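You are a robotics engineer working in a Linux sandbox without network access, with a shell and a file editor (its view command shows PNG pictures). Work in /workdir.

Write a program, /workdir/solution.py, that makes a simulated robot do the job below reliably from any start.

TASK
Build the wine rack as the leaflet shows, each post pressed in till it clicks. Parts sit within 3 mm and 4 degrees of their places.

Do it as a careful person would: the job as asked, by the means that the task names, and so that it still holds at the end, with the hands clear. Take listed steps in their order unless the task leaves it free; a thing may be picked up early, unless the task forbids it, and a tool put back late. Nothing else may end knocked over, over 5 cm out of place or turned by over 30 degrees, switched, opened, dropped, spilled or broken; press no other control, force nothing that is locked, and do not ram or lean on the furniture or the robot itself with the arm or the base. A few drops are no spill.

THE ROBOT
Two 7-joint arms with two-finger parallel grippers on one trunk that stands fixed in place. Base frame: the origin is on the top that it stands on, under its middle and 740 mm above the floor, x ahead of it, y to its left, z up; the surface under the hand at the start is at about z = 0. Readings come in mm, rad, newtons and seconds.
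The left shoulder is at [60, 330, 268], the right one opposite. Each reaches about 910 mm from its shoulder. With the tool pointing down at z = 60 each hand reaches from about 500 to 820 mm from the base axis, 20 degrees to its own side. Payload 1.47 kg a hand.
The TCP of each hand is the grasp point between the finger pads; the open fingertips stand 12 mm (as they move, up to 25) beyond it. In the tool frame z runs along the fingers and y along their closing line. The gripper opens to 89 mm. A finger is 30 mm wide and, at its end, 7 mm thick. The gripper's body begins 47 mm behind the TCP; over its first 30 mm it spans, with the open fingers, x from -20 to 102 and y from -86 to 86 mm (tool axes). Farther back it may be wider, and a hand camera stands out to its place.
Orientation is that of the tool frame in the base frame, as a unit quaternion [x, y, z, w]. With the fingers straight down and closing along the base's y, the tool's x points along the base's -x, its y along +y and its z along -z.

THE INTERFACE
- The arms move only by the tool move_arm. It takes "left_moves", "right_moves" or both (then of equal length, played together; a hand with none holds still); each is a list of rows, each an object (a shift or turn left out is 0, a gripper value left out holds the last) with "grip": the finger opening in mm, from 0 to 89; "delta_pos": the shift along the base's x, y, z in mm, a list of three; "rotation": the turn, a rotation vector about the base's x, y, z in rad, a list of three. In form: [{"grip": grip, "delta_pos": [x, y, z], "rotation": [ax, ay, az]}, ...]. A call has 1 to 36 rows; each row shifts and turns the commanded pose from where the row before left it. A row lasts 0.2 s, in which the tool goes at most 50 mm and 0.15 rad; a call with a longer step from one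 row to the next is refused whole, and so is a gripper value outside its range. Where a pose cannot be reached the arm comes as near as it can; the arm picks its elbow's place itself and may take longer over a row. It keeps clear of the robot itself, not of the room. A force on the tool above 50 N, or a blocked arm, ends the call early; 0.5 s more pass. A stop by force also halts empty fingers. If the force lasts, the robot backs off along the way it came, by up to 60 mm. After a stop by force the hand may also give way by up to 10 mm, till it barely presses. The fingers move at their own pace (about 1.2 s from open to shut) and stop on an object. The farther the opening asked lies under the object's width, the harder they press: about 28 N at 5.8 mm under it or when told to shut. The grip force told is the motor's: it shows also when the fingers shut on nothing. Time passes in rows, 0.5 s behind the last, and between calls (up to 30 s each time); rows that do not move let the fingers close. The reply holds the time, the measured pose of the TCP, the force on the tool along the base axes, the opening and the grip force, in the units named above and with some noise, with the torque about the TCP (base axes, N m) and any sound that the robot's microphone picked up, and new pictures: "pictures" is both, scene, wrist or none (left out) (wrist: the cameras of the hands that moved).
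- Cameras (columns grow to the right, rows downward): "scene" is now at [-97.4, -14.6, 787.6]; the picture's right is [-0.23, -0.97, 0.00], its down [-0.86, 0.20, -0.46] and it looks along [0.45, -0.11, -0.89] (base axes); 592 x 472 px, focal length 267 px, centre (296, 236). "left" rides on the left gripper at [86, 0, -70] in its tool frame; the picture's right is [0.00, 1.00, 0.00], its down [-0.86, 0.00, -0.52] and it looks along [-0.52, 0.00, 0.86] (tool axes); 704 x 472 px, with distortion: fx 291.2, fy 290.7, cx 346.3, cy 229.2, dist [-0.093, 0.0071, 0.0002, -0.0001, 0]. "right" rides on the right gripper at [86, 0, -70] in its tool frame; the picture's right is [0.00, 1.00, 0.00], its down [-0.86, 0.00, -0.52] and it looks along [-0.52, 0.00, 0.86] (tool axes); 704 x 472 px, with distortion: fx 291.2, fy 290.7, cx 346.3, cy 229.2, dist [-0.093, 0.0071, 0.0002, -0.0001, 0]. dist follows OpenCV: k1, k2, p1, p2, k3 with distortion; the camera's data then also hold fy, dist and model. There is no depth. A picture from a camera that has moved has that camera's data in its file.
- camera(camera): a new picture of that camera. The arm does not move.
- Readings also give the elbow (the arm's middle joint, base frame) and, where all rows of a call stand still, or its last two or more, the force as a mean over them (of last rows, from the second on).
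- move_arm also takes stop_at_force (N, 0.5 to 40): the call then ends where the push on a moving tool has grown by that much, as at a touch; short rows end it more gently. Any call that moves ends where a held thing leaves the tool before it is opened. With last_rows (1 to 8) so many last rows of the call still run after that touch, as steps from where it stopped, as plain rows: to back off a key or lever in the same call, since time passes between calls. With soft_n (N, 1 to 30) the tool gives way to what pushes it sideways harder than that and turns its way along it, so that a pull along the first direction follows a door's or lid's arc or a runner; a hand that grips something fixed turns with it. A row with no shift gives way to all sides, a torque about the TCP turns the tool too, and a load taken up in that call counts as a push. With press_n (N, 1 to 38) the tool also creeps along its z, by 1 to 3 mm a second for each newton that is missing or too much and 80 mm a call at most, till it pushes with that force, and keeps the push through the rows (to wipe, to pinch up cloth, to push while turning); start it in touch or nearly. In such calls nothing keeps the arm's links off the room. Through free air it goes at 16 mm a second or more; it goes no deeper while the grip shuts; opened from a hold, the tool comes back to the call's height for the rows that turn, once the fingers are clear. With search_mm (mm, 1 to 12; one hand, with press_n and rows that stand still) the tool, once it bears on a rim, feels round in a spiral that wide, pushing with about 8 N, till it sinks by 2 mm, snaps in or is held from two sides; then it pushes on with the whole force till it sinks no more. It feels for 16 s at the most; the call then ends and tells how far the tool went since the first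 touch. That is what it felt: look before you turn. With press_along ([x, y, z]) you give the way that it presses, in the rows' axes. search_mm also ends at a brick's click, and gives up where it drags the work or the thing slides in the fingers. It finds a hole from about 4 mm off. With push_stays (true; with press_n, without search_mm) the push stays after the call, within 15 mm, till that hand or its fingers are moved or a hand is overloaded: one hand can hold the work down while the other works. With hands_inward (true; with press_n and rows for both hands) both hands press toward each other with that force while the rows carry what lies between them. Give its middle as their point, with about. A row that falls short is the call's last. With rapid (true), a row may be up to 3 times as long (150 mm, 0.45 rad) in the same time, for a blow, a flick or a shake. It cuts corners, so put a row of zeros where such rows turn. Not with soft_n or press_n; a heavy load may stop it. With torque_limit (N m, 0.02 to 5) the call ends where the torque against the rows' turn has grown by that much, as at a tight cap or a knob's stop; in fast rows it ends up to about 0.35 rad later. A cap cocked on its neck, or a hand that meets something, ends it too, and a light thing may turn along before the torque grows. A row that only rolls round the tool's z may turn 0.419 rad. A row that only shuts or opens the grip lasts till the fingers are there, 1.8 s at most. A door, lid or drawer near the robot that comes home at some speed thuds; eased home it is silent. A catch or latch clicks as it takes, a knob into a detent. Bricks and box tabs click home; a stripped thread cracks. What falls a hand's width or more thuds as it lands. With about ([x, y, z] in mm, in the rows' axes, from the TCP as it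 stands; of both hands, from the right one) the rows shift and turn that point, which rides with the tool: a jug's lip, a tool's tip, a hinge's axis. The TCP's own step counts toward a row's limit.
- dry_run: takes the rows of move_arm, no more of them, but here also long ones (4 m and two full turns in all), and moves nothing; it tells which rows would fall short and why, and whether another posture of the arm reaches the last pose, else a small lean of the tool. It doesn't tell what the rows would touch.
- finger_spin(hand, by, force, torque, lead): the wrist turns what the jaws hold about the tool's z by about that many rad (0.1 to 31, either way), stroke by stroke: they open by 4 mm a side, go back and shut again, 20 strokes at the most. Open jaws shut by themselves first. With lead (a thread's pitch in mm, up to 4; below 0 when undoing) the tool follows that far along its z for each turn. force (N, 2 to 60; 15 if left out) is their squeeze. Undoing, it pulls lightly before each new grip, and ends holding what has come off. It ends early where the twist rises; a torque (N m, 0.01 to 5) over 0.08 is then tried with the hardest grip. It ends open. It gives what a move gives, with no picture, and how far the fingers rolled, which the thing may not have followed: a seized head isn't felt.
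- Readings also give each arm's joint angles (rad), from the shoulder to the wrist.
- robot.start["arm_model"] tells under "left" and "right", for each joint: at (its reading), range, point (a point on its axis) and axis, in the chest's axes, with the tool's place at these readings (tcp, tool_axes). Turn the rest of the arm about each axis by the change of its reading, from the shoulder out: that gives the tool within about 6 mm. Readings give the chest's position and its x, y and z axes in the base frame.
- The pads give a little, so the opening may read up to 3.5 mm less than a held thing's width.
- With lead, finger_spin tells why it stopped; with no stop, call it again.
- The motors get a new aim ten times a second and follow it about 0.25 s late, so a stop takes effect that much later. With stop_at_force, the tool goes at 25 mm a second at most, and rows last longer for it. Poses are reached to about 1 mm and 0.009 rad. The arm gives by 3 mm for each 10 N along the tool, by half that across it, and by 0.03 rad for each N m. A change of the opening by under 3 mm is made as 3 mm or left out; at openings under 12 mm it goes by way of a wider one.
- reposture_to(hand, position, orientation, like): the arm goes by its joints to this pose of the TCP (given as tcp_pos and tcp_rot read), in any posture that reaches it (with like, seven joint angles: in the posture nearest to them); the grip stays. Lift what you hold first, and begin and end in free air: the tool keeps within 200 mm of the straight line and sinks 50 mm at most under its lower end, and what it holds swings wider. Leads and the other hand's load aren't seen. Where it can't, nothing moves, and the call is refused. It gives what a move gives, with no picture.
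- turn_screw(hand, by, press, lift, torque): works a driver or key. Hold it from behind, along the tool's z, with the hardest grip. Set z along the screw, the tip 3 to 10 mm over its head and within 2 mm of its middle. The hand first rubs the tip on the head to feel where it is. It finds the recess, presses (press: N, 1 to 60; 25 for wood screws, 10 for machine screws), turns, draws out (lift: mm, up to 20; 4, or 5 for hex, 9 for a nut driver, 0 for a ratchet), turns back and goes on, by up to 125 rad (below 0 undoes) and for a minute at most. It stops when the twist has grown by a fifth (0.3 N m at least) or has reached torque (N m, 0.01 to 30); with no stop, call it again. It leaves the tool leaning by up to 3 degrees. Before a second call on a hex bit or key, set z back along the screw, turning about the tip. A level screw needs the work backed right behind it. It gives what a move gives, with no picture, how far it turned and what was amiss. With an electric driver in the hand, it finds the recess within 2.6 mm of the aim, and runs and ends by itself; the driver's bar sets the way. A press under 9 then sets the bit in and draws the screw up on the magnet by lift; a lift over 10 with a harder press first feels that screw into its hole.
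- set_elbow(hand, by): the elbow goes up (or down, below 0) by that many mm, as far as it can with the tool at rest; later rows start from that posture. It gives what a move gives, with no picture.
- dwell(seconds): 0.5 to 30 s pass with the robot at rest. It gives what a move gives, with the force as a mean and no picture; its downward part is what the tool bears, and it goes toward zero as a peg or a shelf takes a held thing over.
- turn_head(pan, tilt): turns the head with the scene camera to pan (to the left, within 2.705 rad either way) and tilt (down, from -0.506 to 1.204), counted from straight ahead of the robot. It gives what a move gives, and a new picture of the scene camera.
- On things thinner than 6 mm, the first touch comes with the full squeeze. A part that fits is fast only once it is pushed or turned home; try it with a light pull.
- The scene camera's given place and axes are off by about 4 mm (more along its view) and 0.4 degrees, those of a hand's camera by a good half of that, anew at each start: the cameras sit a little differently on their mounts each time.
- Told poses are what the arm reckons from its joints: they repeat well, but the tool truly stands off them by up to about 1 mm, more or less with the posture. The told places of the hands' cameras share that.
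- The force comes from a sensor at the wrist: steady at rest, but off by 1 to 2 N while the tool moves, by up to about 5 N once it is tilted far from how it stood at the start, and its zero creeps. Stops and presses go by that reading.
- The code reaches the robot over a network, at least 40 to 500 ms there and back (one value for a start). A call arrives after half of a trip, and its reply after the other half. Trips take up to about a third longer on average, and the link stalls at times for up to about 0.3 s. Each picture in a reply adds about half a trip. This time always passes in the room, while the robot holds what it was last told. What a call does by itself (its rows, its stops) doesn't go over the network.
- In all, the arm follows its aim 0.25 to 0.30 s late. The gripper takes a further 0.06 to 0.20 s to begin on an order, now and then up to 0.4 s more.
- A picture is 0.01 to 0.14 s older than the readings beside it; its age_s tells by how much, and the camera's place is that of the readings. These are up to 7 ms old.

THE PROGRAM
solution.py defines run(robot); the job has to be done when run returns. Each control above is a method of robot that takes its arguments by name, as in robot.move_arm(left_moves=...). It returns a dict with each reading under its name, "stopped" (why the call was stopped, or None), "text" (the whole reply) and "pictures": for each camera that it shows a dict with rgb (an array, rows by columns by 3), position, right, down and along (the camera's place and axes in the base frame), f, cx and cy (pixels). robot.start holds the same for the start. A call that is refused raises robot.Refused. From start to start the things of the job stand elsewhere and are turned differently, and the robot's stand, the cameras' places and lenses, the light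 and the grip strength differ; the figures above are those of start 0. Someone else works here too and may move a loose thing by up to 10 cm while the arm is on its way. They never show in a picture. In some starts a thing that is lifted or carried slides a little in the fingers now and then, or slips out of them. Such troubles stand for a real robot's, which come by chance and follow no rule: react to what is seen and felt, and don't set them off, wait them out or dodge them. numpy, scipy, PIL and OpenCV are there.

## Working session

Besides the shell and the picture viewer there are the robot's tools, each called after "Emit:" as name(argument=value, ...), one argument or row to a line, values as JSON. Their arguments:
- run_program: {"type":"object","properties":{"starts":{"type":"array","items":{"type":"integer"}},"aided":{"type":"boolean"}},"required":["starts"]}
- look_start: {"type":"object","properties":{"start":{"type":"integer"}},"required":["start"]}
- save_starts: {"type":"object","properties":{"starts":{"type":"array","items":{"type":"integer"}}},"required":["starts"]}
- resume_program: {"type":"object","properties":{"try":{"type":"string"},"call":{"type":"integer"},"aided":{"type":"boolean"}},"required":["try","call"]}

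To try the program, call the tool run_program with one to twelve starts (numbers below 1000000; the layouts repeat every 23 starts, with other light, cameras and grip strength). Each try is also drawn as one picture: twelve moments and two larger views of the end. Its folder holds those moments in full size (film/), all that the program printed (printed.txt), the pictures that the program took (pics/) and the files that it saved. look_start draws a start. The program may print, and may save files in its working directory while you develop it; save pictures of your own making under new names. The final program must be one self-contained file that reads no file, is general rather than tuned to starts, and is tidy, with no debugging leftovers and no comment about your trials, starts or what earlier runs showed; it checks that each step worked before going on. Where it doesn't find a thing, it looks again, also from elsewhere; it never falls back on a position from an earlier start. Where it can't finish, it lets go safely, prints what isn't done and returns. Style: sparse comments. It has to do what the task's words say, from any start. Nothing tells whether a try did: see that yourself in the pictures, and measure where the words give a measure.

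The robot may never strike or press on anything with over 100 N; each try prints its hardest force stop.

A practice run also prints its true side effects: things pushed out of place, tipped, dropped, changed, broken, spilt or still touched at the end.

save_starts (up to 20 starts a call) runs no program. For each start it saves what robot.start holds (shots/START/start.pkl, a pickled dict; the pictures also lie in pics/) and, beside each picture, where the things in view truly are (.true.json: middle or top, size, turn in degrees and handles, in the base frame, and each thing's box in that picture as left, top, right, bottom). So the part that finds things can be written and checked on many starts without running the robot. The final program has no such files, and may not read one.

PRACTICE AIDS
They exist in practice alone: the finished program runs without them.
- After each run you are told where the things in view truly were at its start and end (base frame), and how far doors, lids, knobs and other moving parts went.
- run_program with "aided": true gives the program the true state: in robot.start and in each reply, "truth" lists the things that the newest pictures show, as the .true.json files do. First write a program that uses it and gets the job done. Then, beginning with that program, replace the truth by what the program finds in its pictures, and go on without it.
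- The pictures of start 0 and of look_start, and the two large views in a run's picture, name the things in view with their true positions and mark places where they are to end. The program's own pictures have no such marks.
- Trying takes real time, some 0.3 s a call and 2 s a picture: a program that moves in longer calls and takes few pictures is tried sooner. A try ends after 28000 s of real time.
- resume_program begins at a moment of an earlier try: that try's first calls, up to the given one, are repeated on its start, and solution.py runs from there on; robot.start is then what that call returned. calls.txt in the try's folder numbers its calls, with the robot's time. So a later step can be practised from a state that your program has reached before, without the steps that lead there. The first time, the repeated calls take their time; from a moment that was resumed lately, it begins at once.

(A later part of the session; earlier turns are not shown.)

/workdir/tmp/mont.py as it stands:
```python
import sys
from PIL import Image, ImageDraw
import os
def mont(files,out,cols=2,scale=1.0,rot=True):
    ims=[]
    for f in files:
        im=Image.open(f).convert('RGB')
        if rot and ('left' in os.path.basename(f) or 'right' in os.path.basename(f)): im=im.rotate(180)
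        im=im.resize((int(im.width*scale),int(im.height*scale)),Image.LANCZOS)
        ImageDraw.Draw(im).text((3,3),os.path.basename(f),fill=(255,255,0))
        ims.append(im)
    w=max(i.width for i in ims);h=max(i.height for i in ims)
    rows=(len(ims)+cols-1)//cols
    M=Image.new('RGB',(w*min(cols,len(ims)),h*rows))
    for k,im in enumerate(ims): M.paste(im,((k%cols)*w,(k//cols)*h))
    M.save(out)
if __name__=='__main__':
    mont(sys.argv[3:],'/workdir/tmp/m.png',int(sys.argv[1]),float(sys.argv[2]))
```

```bash
cd /workdir && cat src/i_build.py
```

```text
from h_plan import *  # DEV


# ---------------------------------------------------------------- building

FEET = {"post": [[0, 0, -POST_BODY / 2]], "top bar": [[-PEG_Y, 0, -2], [PEG_Y, 0, -2]],
        **{kind: [[-PEG_X, 0, -RAIL_HEIGHT / 2], [PEG_X, 0, -RAIL_HEIGHT / 2]] for kind in RAILS}}
HELD_FAST, HELD_LOOSELY = ([0.7, 0.4, 0.15], [0.002, 0.002, 0.003]), ([0.8, 0.4, 5], [0.006, 0.12, 0.006])
ASTRAY = ([5, 0.4, 5], [0.006, 0.12, 0.006])
TOP_TIER = 13
SETTLED = stiffness([1, 1, 0.05], [5e-4, 5e-4, 0.01])


def leaflet_steps():
    """Each part's kind and its pose on the base, in the order of building."""
    steps = []
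    for tier in range(3):
        floor = 4 + tier * TIER
        steps += [(kind, frame([0, s * PEG_Y, floor + RAIL_HEIGHT / 2])) for s, kind in zip(SIGNS, RAILS)]
        if tier < 2:
            steps += [("post", frame([e * PEG_X, s * PEG_Y, floor + RAIL_HEIGHT + POST_BODY / 2])) for e in SIGNS for s in SIGNS]
    return steps + [("top bar", frame([e * PEG_X, 0, floor + RAIL_HEIGHT + 2]) @ turn(EZ, np.pi / 2)) for e in SIGNS]


def seated(kind, pose, seat):
    """Whether a part in this pose stands upright with its feet in their seats."""
    feet, seats = apply(pose, FEET[kind]), apply(seat, FEET[kind])
    off = min(feet - seats, feet[::-1] - seats, key=np.linalg.norm)
    return np.linalg.norm(off[:, :2], axis=1).max() < 4 and off[:, 2].max() < 5 and pose[2, 2] > math.cos(0.07)


class Builder(Planner):
    def __init__(self, robot):
        super().__init__(robot)
        self.steps, self.silent_posts = [("base", np.eye(4))] + leaflet_steps(), 0

    def bearers(self, number):
        """For each foot of a step's part: where it belongs on the base, and the step that put in what bears it."""
        kind, place = self.steps[number]
        return [(foot, next(k for k in reversed(range(number)) if
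                            (np.abs(apply(inverse(self.steps[k][1]), foot))[:2] < SHAPES[self.steps[k][0]].half[:2]).all()))
                for foot in apply(place, FEET[kind])]

    def seat(self, number):
        """Where a step's part comes to rest, given how the parts under it stand."""
        base, (kind, place) = self.rack[0].pose, self.steps[number]
        feet = np.array([apply(base, foot) for foot, _ in self.bearers(number)])
        found = np.array([apply(self.rack[k].pose @ inverse(self.steps[k][1]), foot) for foot, k in self.bearers(number)])
        angle = angle_about(EZ, feet[-1] - feet[0], found[-1] - found[0]) if len(feet) > 1 else 0.0
        share = 0.5 if kind in RAILS else 1.0  # a rail has play, so it is drawn toward its proper place
        return twisted(base @ place, share * np.r_[(found - feet).mean(0)[:2], 0, angle * EZ])

    def pick(self, part, hold):
        arm = hold.arm
        self.park(self.other(arm))
        self.grip(arm, hold.opening)
        self.travel(arm, hold.posture)
        grasp, out, start = inverse(part.pose) @ hold.tool, way_out(hold.tool), part.pose
        above = max(highest(part.solids).max() + 10 - lowest(placed(hold.tool, gripper_solids(hold.opening))).min(), 20)
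        for height in (HOVER, above):
            self.reach(arm, shifted(part.pose @ grasp, height * out), within=4)
            self.check_surroundings(part, self.look(arm))
            if np.linalg.norm(part.position - start[:3, 3]) > 25:
                raise Setback(f"the {part.kind} has moved")
        tool, obstacles = part.pose @ grasp, self.obstacles(arm, [part], parked=True)
        if elbow_room(tool[None], closing_hand(hold.grasp.width, hold.opening), obstacles)[0] < 1:
            raise Setback(f"there is no room for the fingers at the {part.kind}")
        if gap_between(arm.aim, shifted(tool, above * out))[0] > 1.5:
            self.reach(arm, shifted(tool, above * out))
        if self.move(arm, tool, 10, stop_at_force=6):
            self.lose(part)
            raise Setback(f"the fingers met something at the {part.kind}")
        if gap_between(arm.pose, tool)[0] > 1.5:
            self.reach(arm, tool)
        self.close_on(arm, part, hold, tool)
        self.move(arm, shifted(tool, 20 * out), 8)
        lifted = np.array([shifted(tool, height * out) for height in LIFTS])
        self.move(arm, lifted[clearance(placed(lifted, arm.hand()), self.solids(), 12).argmax()], 25)
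        self.see_in_hand(arm, self.look(arm))

    def drag(self, part, hold, way):
        """Draws a part along the table under the shut fingertips."""
        arm = hold.arm
        self.park(self.other(arm))
        self.grip(arm, 0)
        self.travel(arm, hold.posture)
        self.lose(part)
        self.reach(arm, shifted(hold.tool, 30 * EZ), within=3)
        if self.move(arm, shifted(hold.tool, -6 * EZ), 3, stop_at_force=3):
            self.rows(arm, [{}] * 9 + [{"delta_pos": (way / 27).tolist()}] * 27, press_n=6, press_along=[0, 0, -1])
        self.move(arm, shifted(arm.pose, HOVER * EZ), 30)

    def close_on(self, arm, part, hold, tool):
        self.grip(arm, 0)
        if not -3.5 < arm.opening - hold.grasp.width < 3:
            self.grip(arm, hold.opening)
            if not self.other(arm).held:
                self.lose(part)
            raise Setback(f"the fingers missed the {part.kind}")
        shift, spin = step_between(np.eye(4), inverse(tool) @ arm.pose)
        arm.take(part, hold.grasp._replace(pose=hold.grasp.pose @ frame(shift * [1, 0, 1]) @ turn(EY, spin[1])))

    def check_surroundings(self, part, view):
        for other in self.loose():
            close = clearance(other.solids[None], placed(view.tool, span((-40, 40), (-50, 50), (0, 140))[None]), 60)[0] < 60
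            if (other is part or close) and not self.confirm(other, [view]):
                self.lose(other)
                raise Setback(f"a {other.kind} is not where it was")

    def see_in_hand(self, arm, view):
        """Finds how the held part sits in the fingers, in case it has slid."""
        part, screens, axes = arm.held, self.screens(arm.held), view.tool[:3, :3]

        def fitted(start, freedom, reach, along=0):
            pose = view.tool @ start @ inverse(arm.grasp.pose) @ frame(along * EX)
            return Fit(part.shape, pose, [view], screens, stiffness(*freedom, axes), reach)

        def merit(fit):
            return fit.support * min(fit.seen / 35, 1)

        fast = fitted(np.eye(4), HELD_FAST, (2.0, 1.2, 0.8))
        fits = [fitted(np.eye(4), HELD_LOOSELY, (5.0, 3.0, 1.5, 0.8))]
        slide = slid_by(part.shape, fits[0].pose, [view], screens)
        if slide or max(merit(fast), merit(fits[0])) < 0.7:
            fits += [fitted(frame([x, 0, z]) @ turn(EY, angle), ASTRAY, (6.0, 3.0, 1.5, 0.8), along) for along in {0, slide}
                     for x in (0, -10, 10) for z in (-9, 0, 9) for angle in (0, -0.12, 0.12, -0.3, 0.3)]
        slid = max(fits, key=merit)
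        report("    in hand", show(inverse(view.tool) @ fast.pose @ arm.grasp.pose), fast.support, show(inverse(view.tool) @ slid.pose @ arm.grasp.pose), slid.support, slid.seen)  # DEV
        if max(merit(fast), merit(slid)) < 0.45:
            raise Setback(f"the {part.kind} can't be made out in the hand")
        if merit(slid) > merit(fast) + 0.08 * (not slide):
            report("    SLID")  # DEV
            arm.take(part, arm.grasp._replace(pose=inverse(slid.pose) @ view.tool))
        else:
            arm.take(part, arm.grasp, inverse(view.tool) @ fast.pose)

    def hand_over(self, giver, seat):
        """Passes the held part to the other hand; tells whether there was a way to."""
        part, taker = giver.held, self.other(giver)
        self.park(taker)
        meeting = self.plan_meeting(giver, part, giver.grasp, seat) or self.plan_meeting(giver, part, giver.grasp, seat, only_upright=True)
        if not meeting:
            return False
        give, take = meeting
        self.travel(giver, give.posture)
        self.reach(giver, give.tool, within=4)
        self.see_in_hand(giver, self.look(giver))
        self.grip(taker, take.opening)
        self.travel(taker, take.posture)
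        tool = part.pose @ take.grasp.pose
        self.reach(taker, tool @ frame(-50 * EZ), within=2)
        if self.move(taker, tool, 10, stop_at_force=6):
            raise Setback("the hands met")
        self.close_on(taker, part, take, tool)
        giver.held = None
        self.grip(giver, give.opening)
        self.move(giver, giver.aim @ frame(-70 * EZ), 20)
        self.park(giver)
        self.see_in_hand(taker, self.look(taker))
        return True

    def take_aim(self, arm, number):
        """Looks at the held part and at what is to bear it."""
        view = self.look(arm)
        self.see_in_hand(arm, view)
        if not self.follow_rack([view]):
            self.rack_in_doubt = True
            raise Setback("the rack is not where it was")
        for k in {k for _, k in self.bearers(number)} - {0}:
            bearer = self.rack[k]
            fit = Fit(bearer.shape, bearer.pose, [view], self.screens(bearer), SETTLED, (2.0, 1.0))
            report("    bearer", k, fit.pose[:3, 3] - bearer.position, fit.support, fit.seen)  # DEV
            if fit.seen > 25 and fit.support > LIKELY:
                bearer.pose = fit.pose

    def put_in(self, hold, number):
        """Lowers the held part into its seat and lets go."""
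        arm, part = hold.arm, hold.arm.held
        twist = inverse(self.seat(number)) @ hold.tool @ inverse(arm.grasp.pose)

        def tool(height):
            return shifted(self.seat(number) @ twist @ inverse(arm.in_hand), height * EZ)

        def height():
            return arm.pose[2, 3] - tool(0)[2, 3]

        def note(word):  # DEV
            report("    " + word, show(inverse(tool(0)) @ arm.pose), arm.force, self.sounds, self.text[:1] if "since" in str(self.text) else "")  # DEV

        self.travel(arm, hold.posture)
        for above in (60, PEG_LENGTH + 9):
            self.reach(arm, tool(above), within=4)
            self.take_aim(arm, number)
        self.reach(arm, tool(PEG_LENGTH + 3))
        self.move(arm, tool(-14), 3, stop_at_force=12)
        note("down")  # DEV
        for _ in FEET[part.kind]:  # a search may find one foot's hole only
            if 3.5 < height() < PEG_LENGTH + 3:
                self.rows(arm, [{}] * 3, press_n=14, search_mm=3, press_along=[0, 0, -1])
                note("search")  # DEV
        if not -10 < height() < 6:
            arm.shun(hold.posture)
            raise Setback(f"the {part.kind} didn't go in")
        if part.kind not in RAILS:
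            self.bear_down(arm, (20, 26))
            note("pressed")  # DEV
        part.pose = self.seat(number)
        self.let_go(arm, hold.opening)

    def bear_down(self, arm, forces):
        """Pushes straight down from a touch, with each of these forces in turn till something clicks."""
        touch, asked = arm.pose, 0.0
        for force in forces:
            if not self.clicked():
                asked += force - (arm.force[2] if asked else 0)
                self.move(arm, twisted(touch, arm.give(-asked * EZ)), 2)
                report("      bear", force, asked, np.concatenate(step_between(touch, arm.pose)), arm.force, self.sounds)  # DEV
        if asked:
            self.move(arm, arm.pose, 10)

    def let_go(self, arm, opening):
        arm.held = None
        self.grip(arm, opening)
        self.move(arm, shifted(arm.pose, 90 * way_out(arm.pose)), 30)

    def set_down(self, arm):
        """Puts what the hand holds on a free spot of the table."""
        part, (low, high) = arm.held, self.table[:, 1]
        self.park(self.other(arm))
        axes = [frame(spot, rot) for spot in lattice(np.arange(220, 520, 45), np.arange(low + 140, high - 140, 45), [0])
                for rot in attitudes(8, (0, 90) if part.kind == "post" else (0,))]
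        poses = np.array([pose for axis in axes for pose in resting_poses(part.kind, axis)])
        poses = poses[(poses @ arm.grasp.pose)[:, 2, 2] < -0.4]
        room = clearance(placed(poses, part.shape.solids), np.concatenate([self.solids(), self.scenery]), 60)
        merit = room - np.linalg.norm(poses[:, :3, 3] - part.position, axis=1) / 30
        best = np.argsort(-merit)[:min(120, (room > 8).sum())]
        for height in (0, 15):  # the fingertips may stand out under the part
            holds = ((self.hold(arm, part.kind, shifted(poses[k], height * EZ), arm.grasp), merit[k]) for k in best)
            holds = list(itertools.islice((pair for pair in holds if pair[0]), 20))
            if holds:
                break
        else:
            raise Setback(f"there is no place to put the {part.kind} down")
        hold, _ = min(holds, key=lambda pair: pair[0].cost - pair[1] / 12)
        self.travel(arm, hold.posture)
        self.reach(arm, shifted(hold.tool, 15 * EZ), within=3)
        self.move(arm, shifted(hold.tool, -(20 + height) * EZ), 3, stop_at_force=4)
        part.prior = LOOSE
        self.let_go(arm, hold.opening)

    def press_on(self, part, foot, forces):
        """Presses with shut fingertips on the top of the part, over one of its feet."""
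        spot = frame([foot[0], foot[1], part.shape.half[2]])
        for pitch in (0, 0.25, -0.25):
            grasp = Grasp(turn(EY, pitch) @ DOWNWARD @ frame(-fingertip(0) * EZ), 0, 0)
            holds = [self.hold(arm, "post", part.pose @ spot, grasp, [part]) for arm in self.arms]
            hold = min(filter(None, holds), key=lambda hold: hold.cost + 5 * hold.arm.is_parked(), default=None)
            if hold:
                break
        else:
            raise Setback(f"the top of the {part.kind} is out of reach")
        arm = hold.arm
        self.park(self.other(arm))
        self.travel(arm, hold.posture)
        self.grip(arm, 0)
        self.reach(arm, shifted(hold.tool, 18 * EZ))
        touched = self.move(arm, shifted(hold.tool, -10 * EZ), 3, stop_at_force=4)
        report("    thumb", show(inverse(hold.tool) @ arm.pose), arm.force, self.sounds)  # DEV
        if touched:
            self.bear_down(arm, forces)
        self.move(arm, shifted(hold.tool, 70 * EZ), 30)
        self.grip(arm, 44)
        if not touched:
            self.lose(part)
            raise Setback(f"the {part.kind} is not where it was put")

    def sits(self, part, number):
        """Looks whether the part is in its seat, from more sides if one look leaves a doubt."""
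        views = [self.look(min(self.arms, key=Arm.is_parked))]
        for last in (False, True):
            self.follow_rack(views)
            seat, screens = self.seat(number), self.screens(part)
            snug = Fit(part.shape, seat, views, screens, SETTLED, (2.0, 1.0))
            free = Fit(part.shape, seat, views, screens, stiffness(4, 0.05))
            report("    sits", show(inverse(self.rack[0].pose @ self.steps[number][1]) @ free.pose), free.support, snug.support, free.seen)  # DEV
            fits = snug.support > max(free.support - 0.05, CERTAIN) or free.support > CERTAIN and seated(part.kind, free.pose, seat)
            if fits and not slid_by(part.shape, seat, views, screens):
                part.pose = snug.pose
                return True
            views += [] if last else self.views_round(seat[:3, 3])
        return False

    def draw_out(self, parts, seat):
        for part in parts:
            drag = self.off_base(part.position) > 0 and self.plan_drag(part, seat)
            if drag:
                report("  drag", drag[0].arm.name, show(part.pose), show(drag[0].tool @ DOWNWARD), drag[1])  # DEV
                self.drag(part, *drag)
                raise Setback(f"the {part.kind} was hemmed in")

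    def choose(self, kind, parts, seat):
        """The part to take next and the hold on it. One that is hemmed in is first drawn into the open."""
        for _, group in itertools.groupby(sorted(parts, key=self.turn_of), self.turn_of):
            group = list(group)
            choice = self.plan_fetch(group, seat)
            if choice:
                return choice
            self.draw_out([part for part in group if self.off_base(part.position) < 120], seat)
        pegged = [part for part in parts if clearance(part.solids[None], self.solids([part]))[0] < -8]
        self.draw_out([part for part in parts if part not in pegged], seat)
        for part in parts:
            self.lose(part)
        raise Setback(f"no {kind} can be reached")

    def fetch(self, kind, parts, seat):
        part, hold = self.choose(kind, parts, seat)
        report("  pick", hold.arm.name, show(part.pose), "grasp", show(hold.grasp.pose @ DOWNWARD), hold.opening, hold.cost)  # DEV
        self.grudges.update({part: 1, (part, hold.arm): 0.5, (part, hold.arm, id(hold.grasp)): 1.5})
        self.sounds = []
        self.pick(part, hold)
        return hold.arm

    def bring(self, parts, number):
        """Gets one of these parts into the step's seat, going on with the one in hand if there is one."""
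        kind = self.steps[number][0]
        arm = self.busy_arm() or self.fetch(kind, parts, self.seat(number))
        part, hold = arm.held, self.seat_hold(arm, kind, self.seat(number), arm.grasp)
        if not hold and self.hand_over(arm, self.seat(number)):
            arm = self.other(arm)
            hold = self.seat_hold(arm, kind, self.seat(number), arm.grasp)
        if not hold:
            self.set_down(arm)
            raise Setback(f"the {kind} has to be taken afresh")
        self.park(self.other(arm))
        self.put_in(hold, number)
        if not (kind == "post" and self.clicked() or self.sits(part, number)):
            self.lose(part)
            raise Setback(f"the {kind} doesn't sit")
        return part

    def clicked(self):
        return "snap" in self.sounds

    def add(self, number):
        kind = self.steps[number][0]
        parts = [part for part in self.loose() if part.kind == kind and self.suits(part, number)]
        there = [part for part in parts if seated(kind, part.pose, self.seat(number))]
        part = there[0] if there else self.bring(parts, number)
        if kind == "top bar":
            for foot in FEET[kind]:
                self.press_on(part, foot, (20,))
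        if kind != "post" or self.fasten(part, number):
            self.rack[number] = part

    def fasten(self, post, number):
        """Presses a post till it clicks; False if its rail proves to be the one without catches."""
        rail = self.rack[self.bearers(number)[0][1]]
        for _ in range(2):
            if not self.clicked():
                self.press_on(post, FEET["post"][0], (26, 34, 39, 43))
        if self.clicked():
            rail.catches = True
        elif rail.catches or any(other.kind == rail.kind and other.catches is False for other in self.parts):
            self.silent_posts += 1
        else:
            report("PLAIN", rail.kind)  # DEV
            rail.catches = False
        return rail.catches is not False

    def suits(self, part, number):
        return part.catches is not False or number >= TOP_TIER

    def next_step(self):
        """The first step still to do, passing over the posts of a rail that has to come off again."""
        return next(number for number in range(1, len(self.steps)) if number not in self.rack
                    and all(k in self.rack and self.suits(self.rack[k], k) for _, k in self.bearers(number)))

    def advance(self):
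        """Takes the next step. A rail in which no post clicks is rid of its post, put aside and kept for the top."""
        self.search()
        if not self.rack:
            raise Setback("the base is not to be seen")
        for arm in self.arms:
            arm.rest_turn = REST_TURNS[arm.hub_room(REST_TURNS, placed(self.rack[0].pose, WHOLE_RACK)).argmax()]
        for number, part in list(self.rack.items()):
            load = np.concatenate([NO_SOLIDS] + [other.solids for other in self.loose()])
            if not self.suits(part, number) and not self.busy_arm() and clearance(part.solids[None], load)[0] > 3:
                del self.rack[number]
        number = self.next_step()
        report("STEP", number, self.steps[number][0], "call", CALLS[0])  # DEV
        spares = [part for part in self.loose() if self.on_rack(part) and not self.suits(part, number)]
        arm = self.busy_arm()
        if arm and not self.suits(arm.held, number):
            self.set_down(arm)
        elif spares and not arm:
            self.set_down(self.fetch(spares[0].kind, spares[:1], spares[0].pose))
        else:
            self.add(number)

    def withdraw(self):
        for arm in self.arms:
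            if arm.pose[2, 3] < 340:
                self.move(arm, shifted(arm.pose, min(80, 380 - arm.pose[2, 3]) * way_out(arm.pose)), 25)

    def persist(self, action, attempts=12):
        """Tries an action till it works; a part that keeps failing is put down to be taken afresh."""
        for attempt in range(attempts):
            try:
                if attempt:
                    self.withdraw()
                if attempt in (3, 6, 9) and self.busy_arm():
                    self.set_down(self.busy_arm())
                action()
                return None
            except (Setback, self.robot.Refused) as setback:
                report("SETBACK", setback)  # DEV
                print(f"Setback: {setback}.")
                trouble = setback
        return trouble

    def clear_away(self):
        for arm in self.arms:
            if arm.held:
                self.set_down(arm)
        for arm in sorted(self.arms, key=Arm.is_parked):
            self.park(arm)

    def build(self):
        trouble = self.persist(self.survey, attempts=3)
        while not trouble and len(self.rack) < len(self.steps):
            trouble = self.persist(self.advance)
        if trouble:
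            left = collections.Counter(kind for number, (kind, _) in enumerate(self.steps) if number and number not in self.rack)
            print(f"Not done, as {trouble}. Still to be put in:", ", ".join(f"{n} x {kind}" for kind, n in left.items()))
            self.withdraw()
        if self.persist(self.clear_away, attempts=3):
            print("Not done: the hands could not be taken back to their rest.")
        elif self.silent_posts:
            print(f"Not done: {self.silent_posts} of the posts stand in their holes but did not click.")
        elif not trouble:
            print("The wine rack is built.")


def run(robot):
    Builder(robot).build()
```

```bash
cd /workdir && awk '$2>440 && $2<790' runs/048_start288/calls.txt | cut -c1-90 | awk '{printf "%s | ", $0} NR%5==0{print ""}'; echo; ls runs/048_start288/pics/*.png | xargs -n1 basename | tr '\n' ' '; cat runs/048_start288/pics/$(ls runs/048_start288/pics | grep json | sed -n 80p)
```

```text
279 442.1 s move_arm | 280 445.0 s move_arm | 281 446.1 s move_arm | 282 447.5 s move_arm | 283 448.8 s move_arm | 
284 451.3 s reposture_to | 285 452.9 s reposture_to | 286 453.8 s move_arm | 287 455.9 s reposture_to | 288 456.7 s move_arm | 
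289 456.9 s camera | 290 458.3 s move_arm | 291 458.4 s camera | 292 460.8 s move_arm | 293 462.3 s move_arm | 
294 463.5 s move_arm | 295 465.0 s move_arm | 296 465.2 s camera | 297 466.6 s reposture_to | 298 469.0 s reposture_to | 
299 470.3 s move_arm | 300 470.4 s camera | 301 472.4 s move_arm | 302 472.5 s camera | 303 473.6 s move_arm | 
304 475.3 s move_arm | 305 478.9 s move_arm | 306 480.2 s move_arm | 307 481.6 s move_arm | 308 481.8 s camera | 
309 483.1 s move_arm | 310 484.9 s reposture_to | 311 485.8 s move_arm | 312 485.9 s camera | 313 488.1 s move_arm | 
314 488.3 s camera | 315 490.6 s move_arm | 316 492.1 s move_arm | 317 493.4 s move_arm | 318 494.9 s move_arm | 
319 495.0 s camera | 320 497.6 s reposture_to | 321 498.9 s move_arm | 322 499.0 s camera | 323 500.2 s move_arm | 
324 500.4 s camera | 325 501.4 s move_arm | 326 503.2 s move_arm | 327 506.8 s move_arm | 328 508.2 s move_arm | 
329 510.5 s move_arm | 330 510.6 s camera | 331 514.4 s reposture_to | 332 516.1 s move_arm | 333 518.4 s reposture_to | 
334 519.3 s move_arm | 335 519.5 s camera | 336 520.8 s move_arm | 337 521.0 s camera | 338 524.2 s move_arm | 
339 525.6 s move_arm | 340 526.9 s move_arm | 341 528.4 s move_arm | 342 528.6 s camera | 343 531.5 s reposture_to | 
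344 533.4 s move_arm | 345 533.5 s camera | 346 534.8 s move_arm | 347 534.9 s camera | 348 535.9 s move_arm | 
349 536.8 s move_arm | 350 539.4 s move_arm | 351 541.7 s move_arm | 352 542.8 s move_arm | 353 544.0 s move_arm | 
354 545.3 s move_arm | 355 546.9 s move_arm | 356 548.8 s reposture_to | 357 549.7 s move_arm | 358 549.9 s camera | 
359 551.3 s move_arm | 360 551.4 s camera | 361 554.6 s move_arm | 362 556.1 s move_arm | 363 557.4 s move_arm | 
364 559.0 s move_arm | 365 559.1 s camera | 366 561.1 s move_arm | 367 563.1 s reposture_to | 368 564.5 s move_arm | 
369 564.7 s camera | 370 566.7 s move_arm | 371 567.9 s reposture_to | 372 569.0 s move_arm | 373 569.2 s camera | 
374 571.2 s move_arm | 375 575.2 s reposture_to | 376 576.7 s move_arm | 377 577.6 s move_arm | 378 578.4 s move_arm | 
379 579.3 s move_arm | 380 580.8 s move_arm | 381 582.7 s reposture_to | 382 584.0 s move_arm | 383 584.1 s camera | 
384 586.1 s move_arm | 385 587.3 s reposture_to | 386 588.4 s move_arm | 387 588.6 s camera | 388 590.5 s move_arm | 
389 594.3 s reposture_to | 390 595.8 s move_arm | 391 596.6 s move_arm | 392 597.5 s move_arm | 393 598.4 s move_arm | 
394 599.9 s move_arm | 395 601.6 s reposture_to | 396 602.9 s move_arm | 397 603.0 s camera | 398 605.1 s move_arm | 
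399 605.9 s move_arm | 400 606.8 s move_arm | 401 607.7 s move_arm | 402 609.2 s move_arm | 403 610.2 s reposture_to | 
404 611.5 s move_arm | 405 611.7 s camera | 406 613.5 s move_arm | 407 614.3 s move_arm | 408 615.2 s move_arm | 
409 616.1 s move_arm | 410 617.5 s move_arm | 411 621.1 s reposture_to | 412 622.5 s move_arm | 413 623.9 s move_arm | 
414 625.3 s move_arm | 415 626.8 s move_arm | 416 628.4 s move_arm | 417 630.4 s reposture_to | 418 631.2 s move_arm | 
419 631.4 s camera | 420 632.8 s move_arm | 421 633.0 s camera | 422 636.1 s move_arm | 423 637.6 s move_arm | 
424 638.9 s move_arm | 425 640.5 s move_arm | 426 640.7 s camera | 427 643.0 s reposture_to | 428 644.3 s move_arm | 
429 644.5 s camera | 430 645.7 s move_arm | 431 645.8 s camera | 432 646.8 s move_arm | 433 649.6 s move_arm | 
434 650.9 s move_arm | 435 652.4 s move_arm | 436 653.8 s move_arm | 437 655.2 s reposture_to | 438 656.6 s reposture_to | 
439 657.5 s move_arm | 440 657.6 s camera | 441 659.4 s move_arm | 442 661.1 s reposture_to | 443 662.9 s reposture_to | 
444 664.6 s move_arm | 445 667.0 s reposture_to | 446 669.4 s reposture_to | 447 669.5 s camera | 448 671.3 s reposture_to | 
449 671.4 s camera | 450 674.1 s reposture_to | 451 674.2 s camera | 452 676.7 s reposture_to | 453 676.8 s camera | 
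454 684.9 s reposture_to | 455 685.8 s move_arm | 456 688.1 s reposture_to | 457 689.0 s move_arm | 458 689.1 s camera | 
459 690.4 s move_arm | 460 690.5 s camera | 461 694.0 s move_arm | 462 695.6 s move_arm | 463 696.9 s move_arm | 
464 698.5 s move_arm | 465 698.7 s camera | 466 702.4 s reposture_to | 467 703.8 s move_arm | 468 703.9 s camera | 
469 705.2 s move_arm | 470 705.3 s camera | 471 706.4 s move_arm | 472 709.1 s move_arm | 473 710.4 s move_arm | 
474 712.6 s move_arm | 475 720.4 s move_arm | 476 723.3 s reposture_to | 477 724.1 s move_arm | 478 724.3 s camera | 
479 725.9 s move_arm | 480 726.1 s camera | 481 727.9 s move_arm | 482 729.4 s move_arm | 483 730.6 s move_arm | 
484 732.1 s move_arm | 485 732.3 s camera | 486 735.5 s reposture_to | 487 737.6 s reposture_to | 488 738.9 s move_arm | 
489 739.0 s camera | 490 740.2 s move_arm | 491 740.4 s camera | 492 741.4 s move_arm | 493 744.2 s move_arm | 
494 745.5 s move_arm | 495 747.2 s move_arm | 496 748.4 s move_arm | 497 750.4 s reposture_to | 498 754.0 s reposture_to | 
499 754.9 s move_arm | 500 755.1 s camera | 501 756.7 s move_arm | 502 756.8 s camera | 503 759.0 s move_arm | 
504 760.4 s move_arm | 505 761.9 s move_arm | 506 763.4 s move_arm | 507 764.9 s move_arm | 508 767.3 s reposture_to | 
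509 768.8 s reposture_to | 510 769.7 s move_arm | 511 772.7 s reposture_to | 512 775.5 s reposture_to | 513 775.7 s camera | 
514 777.6 s reposture_to | 515 777.7 s camera | 516 780.4 s reposture_to | 517 780.5 s camera | 518 783.2 s reposture_to | 
519 783.3 s camera | 
000_left.png 000_right.png 000_scene.png 008_left.png 011_left.png 013_left.png 018_left.png 020_left.png 023_left.png 032_right.png 034_right.png 037_right.png 042_right.png 044_right.png 047_right.png 054_right.png 056_right.png 070_left.png 072_left.png 075_left.png 077_left.png 082_left.png 084_left.png 090_left.png 094_left.png 096_left.png 102_left.png 106_left.png 108_left.png 114_left.png 117_left.png 120_left.png 125_left.png 130_left.png 132_left.png 138_left.png 141_left.png 143_left.png 156_left.png 158_left.png 163_left.png 167_left.png 169_left.png 179_left.png 207_left.png 209_left.png 215_left.png 218_left.png 220_left.png 231_left.png 233_left.png 238_left.png 248_left.png 250_left.png 256_left.png 260_left.png 262_left.png 269_left.png 273_left.png 275_left.png 280_left.png 284_left.png 286_left.png 300_right.png 302_right.png 307_right.png 311_right.png 313_right.png 326_left.png 328_left.png 333_left.png 338_left.png 340_left.png 346_left.png 350_left.png 352_left.png 358_left.png 361_left.png 363_left.png 369_left.png 374_right.png 376_right.png 382_right.png 385_right.png 387_right.png 399_right.png 401_right.png 406_right.png 410_right.png 414_right.png 425_right.png 429_right.png 439_right.png 448_right.png 462_right.png 464_right.png 469_right.png 473_right.png 475_right.png 484_right.png 491_left.png 493_left.png 495_left.png 497_left.png 503_right.png 505_right.png 510_right.png 513_right.png 515_right.png 524_right.png 526_right.png 531_right.png 535_right.png 537_right.png 546_right.png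 548_right.png 560_left.png 562_left.png 564_left.png 566_left.png 570_left.png 572_left.png 578_left.png 583_left.png 593_right.png 596_right.png 598_right.png 603_right.png 608_right.png 610_right.png 615_right.png 618_right.png 620_right.png 625_right.png 630_right.png 632_right.png 637_right.png 641_right.png 643_right.png 652_right.png 674_right.png 676_right.png 681_right.png 686_right.png 697_left.png 700_left.png 702_left.png 711_left.png {"position": [496.8, 72.8, 338.1], "right": [0.0547, -0.9985, -0.0024], "down": [-0.9614, -0.0534, 0.2699], "along": [-0.2696, -0.0125, -0.9629], "f": 291.2, "cx": 346.3, "cy": 229.2, "fy": 290.7, "dist": [-0.093, 0.0071, 0.0002, -0.0001, 0], "model": "radial", "age_s": 0.043}
```

```bash
cd /workdir && cat src/f_rig.py src/e_arm.py
```

```text
from e_arm import *  # DEV


# ---------------------------------------------------------------- the robot and what it knows of the table

class Setback(Exception):
    """A step did not go as planned."""


FLOOR = 45.0
UNSURVEYED = np.array([span((530, 1200), (-900, 900), (0, 420)), slab_below(150)[0]])


class Rig:
    def __init__(self, robot):
        self.robot = robot
        self.arms = [Arm(name, robot.start) for name in HANDS]
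        self.parts, self.scenery = [], UNSURVEYED
        self.random = np.random.default_rng(0)
        self.sounds, self.lost, self.clues = [], [], []
        self.rack_in_doubt = self.fell_short = False

    def lose(self, part):
        if part in self.parts:
            self.parts.remove(part)
            self.lost.append(part)
            self.clues.append(part.position)

    def other(self, arm):
        return self.arms[arm is self.arms[0]]

    def busy_arm(self):
        return next((arm for arm in self.arms if arm.held), None)

    def solids(self, without=()):
        """The solids of all parts that no hand holds."""
        skip = [*without, *(arm.held for arm in self.arms)]
        return np.concatenate([NO_SOLIDS] + [part.solids for part in self.parts if part not in skip])

    def obstacles(self, arm, without=(), parked=False):
        return np.concatenate([self.solids(without), self.scenery, POLE, slab_below(0), self.other(arm).berth(parked)])

    def call(self, control, **arguments):
        reply = getattr(self.robot, control)(**arguments)
        trace(control, arguments, reply)  # DEV
        self.text = [l for l in reply["text"].split("\n") if not l.startswith(("left_", "right_", "chest", "head", "clock", "left joints", "right joints"))]  # DEV
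        self.listen(reply)
        self.fell_short = "out of reach" in reply["text"]
        for arm in self.arms:
            arm.read(reply)
            if reply["stopped"] or self.fell_short or "press_n" in arguments:
                arm.aim, arm.landings = arm.pose, 1
        for arm in self.arms:
            if arm.held and arm.opening < 14:
                part, arm.held, self.rack_in_doubt = arm.held, None, True
                self.lose(part)
                raise Setback(f"the {part.kind} slipped out of the {arm.name} hand")
        if reply["stopped"] and (control == "reposture_to" or "blocked" in reply["stopped"]):
            self.rack_in_doubt = True
            raise Setback("an arm met something on its way")
        return reply

    def listen(self, reply):
        self.sounds += [line[6:].strip() for line in reply["text"].splitlines() if line.startswith("heard:")]

    def rows(self, arm, rows, **options):
        return self.call("move_arm", **{arm.name + "_moves": rows}, **options)

    def move(self, arm, goal, pace=40.0, **options):
        """A straight move of the tool at `pace` mm a row; tells whether a touch stopped it."""
        shift, spin = step_between(arm.aim, goal)
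        count = min(math.ceil(max(np.linalg.norm(shift) / pace, np.linalg.norm(spin) / 0.12, 1)), 36)
        arm.aim = goal
        reply = self.rows(arm, [{"delta_pos": (shift / count).tolist(), "rotation": (spin / count).tolist()}] * count, **options)
        if not reply["stopped"] and not self.fell_short and np.linalg.norm(arm.force) < 7:
            arm.landed(goal)
        return bool(reply["stopped"])

    def reach(self, arm, goal, pace=25.0, within=1.0):
        """A straight move through free air that has to arrive."""
        for _ in range(4):
            if self.move(arm, goal, pace) or self.fell_short:
                arm.shun(arm.q)
                raise Setback(f"the {arm.name} arm was held up")
            shift, spin = gap_between(arm.pose, goal)
            if shift < within and spin < within / 80:
                return
        if gap_between(arm.pose, goal)[0] > within + 2:
            raise Setback(f"the {arm.name} arm fell short")

    def grip(self, arm, opening):
        self.rows(arm, [{"grip": float(opening)}])

    def swing(self, arm, via):
        """Follows one straight line in joint space; tells whether the robot kept to it."""
        share, refusals = 1, 0
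        while share > 0.2 and refusals < 6:
            step = arm.q + share * (arm.stride(via) - arm.q)
            pose = arm.kin.forward(step)
            try:
                self.call("reposture_to", hand=arm.name, position=pose[:3, 3].tolist(), like=step.tolist(),
                          orientation=Rotation.from_matrix(pose[:3, :3]).as_quat().tolist())
            except self.robot.Refused as refusal:
                report("   REFUSED", show(pose), step, arm.q, refusal)  # DEV
                share, refusals = share / 2, refusals + 1
                continue
            share, arm.landings = 1, 2
            arm.landed(pose)
            if np.abs(arm.q - step).max() > 0.3:
                return False
            if np.allclose(step, via):
                return True
        return False

    def find_way(self, arm, posture):
        """Takes the arm by its joints to the posture, around everything that is known; tells whether it got there."""
        groups = [np.concatenate([self.solids(), self.scenery, POLE, slab_below(0)]), self.other(arm).berth(), slab_below(FLOOR)]
        for attempt in range(6):
            way = arm.route(posture, groups, self.random, direct=attempt in (0, 1))
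            if way is None:
                break
            if all(self.swing(arm, via) for via in way):
                return True
            if gap_between(arm.pose, arm.kin.forward(posture))[0] < 5 and np.abs(arm.q - posture).max() < 0.6:
                return True
        arm.shun(posture)
        return False

    def travel(self, arm, posture):
        if not self.find_way(arm, posture):
            raise Setback(f"the {arm.name} arm found no free way")

    def go_to(self, arm, poses):
        """Travels to the handiest of these tool poses; tells whether any was in reach."""
        obstacles, hand = self.obstacles(arm), arm.hand()
        poses = np.array(poses)
        poses = poses[clearance(placed(poses, hand), obstacles) > 15]
        stances = [arm.stance([pose], hand, obstacles) for pose in poses]
        posture, _ = min(stances, key=lambda stance: stance[1], default=(None, np.inf))
        return posture is not None and self.find_way(arm, posture)

    def park(self, arm):
        if not arm.is_parked():
            self.travel(arm, arm.rest())

    def look(self, arm):
        reply = self.robot.camera(camera=arm.name)
        self.listen(reply)
        picture = reply["pictures"][arm.name]
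        view = View(picture, arm.lens, arm.pose, arm.opening)
        view.blockers = np.concatenate([arm.solids()[:11], self.other(arm).solids(), POLE])
        keep_picture(self, arm, picture, view, reply)  # DEV
        return view
from c_search import *  # DEV
from d_kin import *  # DEV


# ---------------------------------------------------------------- one arm

ALONG_Y = rotvec(EX * np.pi / 2)
POLE = np.array([box([0, 0, 45], [52, 52, 47], round_=True), span((-45, 58), (-28, 28), (0, 175)),
                 span((-35, 35), (-28, 28), (0, 700)), span((-150, 35), (-70, 70), (690, 860))])
LIMBS = [(0, span((-50, 50), (-55, 65), (-112, 0))), (0, box([0, 38, 0], [52, 52, 90], ALONG_Y, True)),
         (1, span((-50, 50), (-46, 128), (0, 160))), (1, box([0, 0, 195], [46, 46, 55], round_=True)),
         (2, span((-42, 55), (-55, 70), (215, 315))), (2, box([52, -12, 293], [50, 50, 92], ALONG_Y, True)),
         (3, span((-68, 30), (-104, 52), (285, 410))), (3, box([-25, 0, 455], [46, 46, 60], round_=True)),
         (4, span((-65, 12), (-88, 52), (510, 680))), (5, span((-142, 15), (-55, 55), (590, 680)))]
JOINT_SWEEP = np.array([600, 650, 450, 550, 280, 300, 120])
REST_TURNS = np.linspace(0.5, 1.7, 4)


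def lineage(node):
    return [node[0]] + (lineage(node[1]) if node[1] else [])


class Arm:
    """An arm's state, its solids and its ways through free air."""

    def __init__(self, name, start):
        self.name, self.side = name, 1 if name == "left" else -1
        chest = frame(start["chest position"], np.array(start["chest axes"]).T)
        self.kin = Kinematics(start["arm_model"][name], chest)
        at_shoulder = frame(self.kin.shoulder)
        mirrored = at_shoulder @ np.diag([1, -self.side, 1, 1])  # the limbs are given for the right arm
        self.limbs = [(joint, placed(mirrored, solid[None])) for joint, solid in LIMBS]
        self.column = placed(at_shoulder, np.array([box([0, 0, -190], [65, 65, 80], round_=True),
                                                    span((-110, 0), (-30, 30), (-270, -200))]))
        self.sweep = placed(at_shoulder, box([0, 0, 55], [145, 145, 110], round_=True)[None])
        self.lens = Lens()
        self.held, self.grasp, self.in_hand = None, None, np.eye(4)
        self.read(start)
        self.aim, self.landings = self.pose, 1
        self.shunned, self.rest_turn = np.zeros((0, 7)), REST_TURNS[0]

    def read(self, reply):
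        self.pose = frame(reply[self.name + "_tcp_pos"], Rotation.from_quat(reply[self.name + "_tcp_rot"]).as_matrix())
        self.q = np.array(reply[self.name + "_joint angles"], float)
        self.force = np.array(reply[self.name + "_force"], float)
        self.opening = max(float(reply[self.name + "_gripper_width"]), 0.0)
        if self.held:
            self.held.pose = self.pose @ self.in_hand

    def take(self, part, grasp, in_hand=None):
        self.held, self.grasp, self.in_hand = part, grasp, inverse(grasp.pose) if in_hand is None else in_hand
        part.pose = self.pose @ self.in_hand

    def landed(self, goal):
        """Keeps track of the commanded pose, round which the tool lands with a little scatter."""
        shift, spin = gap_between(self.pose, goal)
        self.landings = self.landings + 1 if shift < 2 and spin < 0.02 else 1
        self.aim = twisted(goal, np.concatenate(step_between(goal, self.pose)) / min(self.landings, 6))

    def give(self, force):
        """The twist by which the arm yields to a force on the tool."""
        J = self.kin.jacobian(self.q)[1]
        return 0.115 * J @ J[:3].T @ force / np.repeat([1, 300], 3) + np.r_[0.26 * force, 0, 0, 0]

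    def shun(self, posture):
        self.shunned = np.vstack([self.shunned, posture])

    def rest(self):
        """Elbow upright, hand out to the side, and the shoulder's hub turned away from the work."""
        return np.array([self.rest_turn, -0.12, -0.8 - self.rest_turn, 1.7, 0, 1.6, self.q[6].clip(-2.5, 2.5)])

    def is_parked(self):
        return gap_between(self.pose, self.kin.forward(self.rest()))[0] < 30 and abs(self.q[0] - self.rest_turn) < 0.3

    def hub_room(self, turns, obstacles):
        """The gap round the hub, which stands out from the shoulder, at these angles of the first joint."""
        return clearance(placed(self.kin.links(np.outer(turns, np.eye(7)[0]))[:, 0], self.limbs[1][1]), obstacles, 20)

    def free_turns(self, obstacles):
        """The range of the first joint that the hub can sweep from its rest."""
        turns = np.linspace(self.kin.low[0], self.kin.high[0], 50)
        blocked = turns[self.hub_room(turns, obstacles) < 6]
        return (blocked[blocked < self.rest_turn].max(initial=-np.inf), blocked[blocked > self.rest_turn].min(initial=np.inf))

    def hand(self, opening=None):
        """The gripper's solids in the tool frame, with those of what it holds first."""
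        load = placed(self.in_hand, self.held.shape.solids) if self.held else NO_SOLIDS
        return np.concatenate([load, gripper_solids(self.opening if opening is None else opening)])

    def solids_at(self, postures, hand):
        links = self.kin.links(postures)
        limbs = np.concatenate([placed(links[:, joint], solid) for joint, solid in self.limbs], 1)
        return limbs, placed(links[:, 6] @ self.kin.tool, hand)

    def solids(self, posture=None, hand=None):
        limbs, hand = self.solids_at((self.q if posture is None else posture)[None], self.hand() if hand is None else hand)
        return np.concatenate([self.column, limbs[0], hand[0]])

    def own_room(self, limbs, hand, cap=30.0):
        far = np.concatenate([limbs[:, 8:], hand], 1)
        return np.min([clearance(far, self.column, cap + 9) - 9, clearance(far, limbs[:, :4], cap + 9) - 9,
                       clearance(hand[:, :-1], limbs[:, 4:9], cap) + 10], 0)

    def room(self, postures, hand, groups, cap=30.0):
        """Each posture's gaps to each group of obstacles and to the arm itself."""
        limbs, hand = self.solids_at(postures, hand)
        movers = np.concatenate([limbs[:, 1:], hand], 1)
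        return np.stack([clearance(movers, group, cap) for group in groups] + [self.own_room(limbs, hand, cap)], 1)

    def berth(self, parked=False):
        """The space round this arm that the other one has to keep out of."""
        solids = self.solids(self.rest(), NO_SOLIDS) if parked else self.solids()
        return np.concatenate([grown(solids[:2], 10), grown(solids[2:10], 27), grown(solids[10:], 8)])

    def awkwardness(self, postures):
        """Low for postures with the elbow up, the wrist unfolded and every joint far from its ends."""
        elbow = self.kin.links(postures)[..., 3, :, :] @ np.append(self.kin.points[3], 1)
        return (6 * np.maximum(0.45 - self.kin.slack(postures), 0) + np.maximum(500 - elbow[..., 2], 0) / 150
                + 4 * np.maximum(0.35 - postures[..., 5], 0) + 4 * np.maximum(0.75 - postures[..., 3], 0)
                + 0.25 * np.abs(postures[..., [2, 4]]).sum(-1))

    def stance(self, poses, hand, obstacles, near=None):
        """The best posture at the first pose from which the arm can follow the others, and its cost."""
        postures, (low, high) = self.kin.postures(poses[-1]), self.free_turns(obstacles)
        postures = postures[(self.kin.slack(postures) > 0.12) & (low < postures[:, 0]) & (postures[:, 0] < high)]
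        if not len(postures):
            return None, np.inf
        travel = np.abs(postures - (self.q if near is None else near))
        cost = self.awkwardness(postures) + 0.25 * travel.max(1) + 0.05 * travel.sum(1)
        order = np.argsort(cost)
        for batch in (order[:12], order[12:200:4]):
            if not len(batch):
                break
            paths = self.kin.follow(postures[batch], poses[::-1])
            good = (self.kin.slack(np.nan_to_num(paths, nan=9.0)) > 0.12).all(1)
            paths, batch = paths[good], batch[good]
            if not len(batch):
                continue
            ends = paths[:, [0, -1]].reshape(-1, 7)
            limbs, at_hand = self.solids_at(ends, hand)
            room = np.minimum(clearance(limbs[:, 1:], obstacles, 40), self.own_room(limbs, at_hand, 40)).reshape(-1, 2).min(1)
            agility = np.linalg.svd(self.kin.jacobian(paths)[1], compute_uv=False).min((1, 2))
            total = (cost[batch] + self.awkwardness(paths[:, -1]) - self.awkwardness(paths[:, 0]) / 2
                     + 30 * np.maximum(0.18 - agility, 0)
                     + np.where(room > 6, (40 - room) / 20, np.inf)
                     + 3 * (np.abs(paths[:, -1, None] - self.shunned).max(-1) < 0.4).sum(1))
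            if np.isfinite(total.min()):
                return paths[total.argmin(), -1], total.min()
        return None, np.inf

    def route(self, goal, groups, random, direct=True):
        """Postures joined by straight lines in joint space that lead to the goal through free air."""
        hand, ends = self.hand(), np.array([self.q, goal])
        tight = np.minimum(self.room(ends, hand, groups) - 3, 18)

        def advance(a, b):
            """How far the line from a toward b is free."""
            line = np.linspace(a, b, 2 + int(np.abs(b - a) @ JOINT_SWEEP / 25))
            away = np.abs(line[:, None] - ends) @ JOINT_SWEEP
            need = np.minimum((tight + 0.03 * np.maximum(away[..., None] - 60, 0)).min(1), 18)
            for k in range(1, len(line), 16):
                blocked = (self.room(line[k:k + 16], hand, groups, 20) < need[k:k + 16]).any(1)
                if blocked.any():
                    return line[max(k + blocked.argmax() - 2, 0)]
            return b

        def grow(tree, toward):
            parent = min(tree, key=lambda node: np.abs(node[0] - toward) @ JOINT_SWEEP)
            reached = advance(parent[0], toward)
            if reached is toward or np.abs(reached - parent[0]) @ JOINT_SWEEP > 70:
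                tree.append((reached, parent))
                return reached
            return None

        if direct and advance(self.q, goal) is goal:
            return [goal]
        trees = [[(end, None)] for end in ends]
        for attempt, via in enumerate(self.detours(ends, random, direct)):
            reached = grow(trees[attempt % 2], via) if np.isfinite(via).all() else None
            if reached is not None and grow(trees[1 - attempt % 2], reached) is reached:
                path = lineage(trees[0][-1])[::-1] + lineage(trees[1][-1])[1:]
                way, at = [], 0
                while at < len(path) - 1:
                    at = next(k for k in range(len(path) - 1, at, -1) if k == at + 1
                              or (at or k < len(path) - 1) and advance(path[at], path[k]) is path[k])
                    way.append(path[at])
                return way
        return None

    def detours(self, ends, random, plain):
        """Postures to try on the way, for each end in turn: first straight above it, then ever wilder ones."""
        poses = self.kin.forward(ends)
        ceiling = max(poses[:, 2, 3].max() + 60, 450)
        for lift in (80, 160, 260) if plain else ():
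            for end, pose in zip(ends, poses):
                heights = np.linspace(0, min(lift, ceiling - pose[2, 3]), 8)
                via = self.kin.follow(end, [shifted(pose, height * EZ) for height in heights])[-1]
                yield via.clip(self.kin.low + 0.08, self.kin.high - 0.08)
        for attempt in range(900):
            via = np.average(ends, 0, random.random(2) + 1e-6) + (0.08 + attempt / 600) * random.normal(size=7)
            via = via.clip(self.kin.low + 0.15, self.kin.high - 0.15)
            if self.kin.forward(via)[2, 3] < ceiling + attempt / 5:
                yield via

    def stride(self, goal):
        """The farthest posture toward the goal that the robot will go to along the straight joint line."""
        for share in (1, 0.5, 0.33, 0.2, 0.1):
            line = np.linspace(self.q, self.q + share * (goal - self.q), 13)
            points = self.kin.forward(line)[:, :3, 3]
            off = np.linalg.norm(points - np.linspace(points[0], points[-1], 13), axis=1).max()
            if off < 130 and points[:, 2].min() > points[[0, -1], 2].min() - 30 and np.abs(line[-1] - self.q).max() < 2.6:
                break
        return line[-1]
```

```bash
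cd /workdir && P=runs/048_start288/pics; python tmp/mont.py 3 0.8 $P/401_right.png $P/406_right.png $P/410_right.png $P/414_right.png $P/425_right.png $P/429_right.png $P/439_right.png $P/448_right.png $P/462_right.png $P/469_right.png $P/473_right.png $P/484_right.png; for f in 406 410 414 425 429 439 448 462; do cat $P/${f}_right.json | cut -c1-170; echo; done
```

```text
{"position": [383.7, -373.1, 250.5], "right": [0.5149, -0.8573, -0.0006], "down": [-0.7334, -0.4407, 0.5176], "along": [-0.444, -0.266, -0.8556], "f": 291.2, "cx": 346.3,

{"position": [390.0, 139.6, 341.7], "right": [0.8908, -0.4544, 0.0006], "down": [-0.3886, -0.7612, 0.5192], "along": [-0.2356, -0.4627, -0.8546], "f": 291.2, "cx": 346.3,

{"position": [389.1, 142.2, 342.4], "right": [0.8909, -0.4541, 0.0007], "down": [-0.3885, -0.7615, 0.5188], "along": [-0.2351, -0.4625, -0.8549], "f": 291.2, "cx": 346.3,

{"position": [388.7, 142.5, 342.7], "right": [0.8911, -0.4536, 0.0006], "down": [-0.3882, -0.762, 0.5184], "along": [-0.2347, -0.4622, -0.8552], "f": 291.2, "cx": 346.3, 

{"position": [388.0, 142.4, 342.4], "right": [0.8913, -0.4535, 0.0008], "down": [-0.3881, -0.7619, 0.5186], "along": [-0.2346, -0.4625, -0.855], "f": 291.2, "cx": 346.3, 

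{"position": [388.6, 142.5, 343.2], "right": [0.8915, -0.4531, 0.0031], "down": [-0.3888, -0.7615, 0.5186], "along": [-0.2327, -0.4635, -0.855], "f": 291.2, "cx": 346.3, 

{"position": [379.0, 123.8, 361.4], "right": [0.8898, -0.4564, 0.0022], "down": [-0.4499, -0.8766, 0.1708], "along": [-0.0759, -0.153, -0.9854], "f": 291.2, "cx": 346.3, 

{"position": [248.2, 419.5, 250.8], "right": [0.9997, -0.0248, 0.0047], "down": [-0.0237, -0.8553, 0.5176], "along": [-0.0089, -0.5175, -0.8556], "f": 291.2, "cx": 346.3,
```

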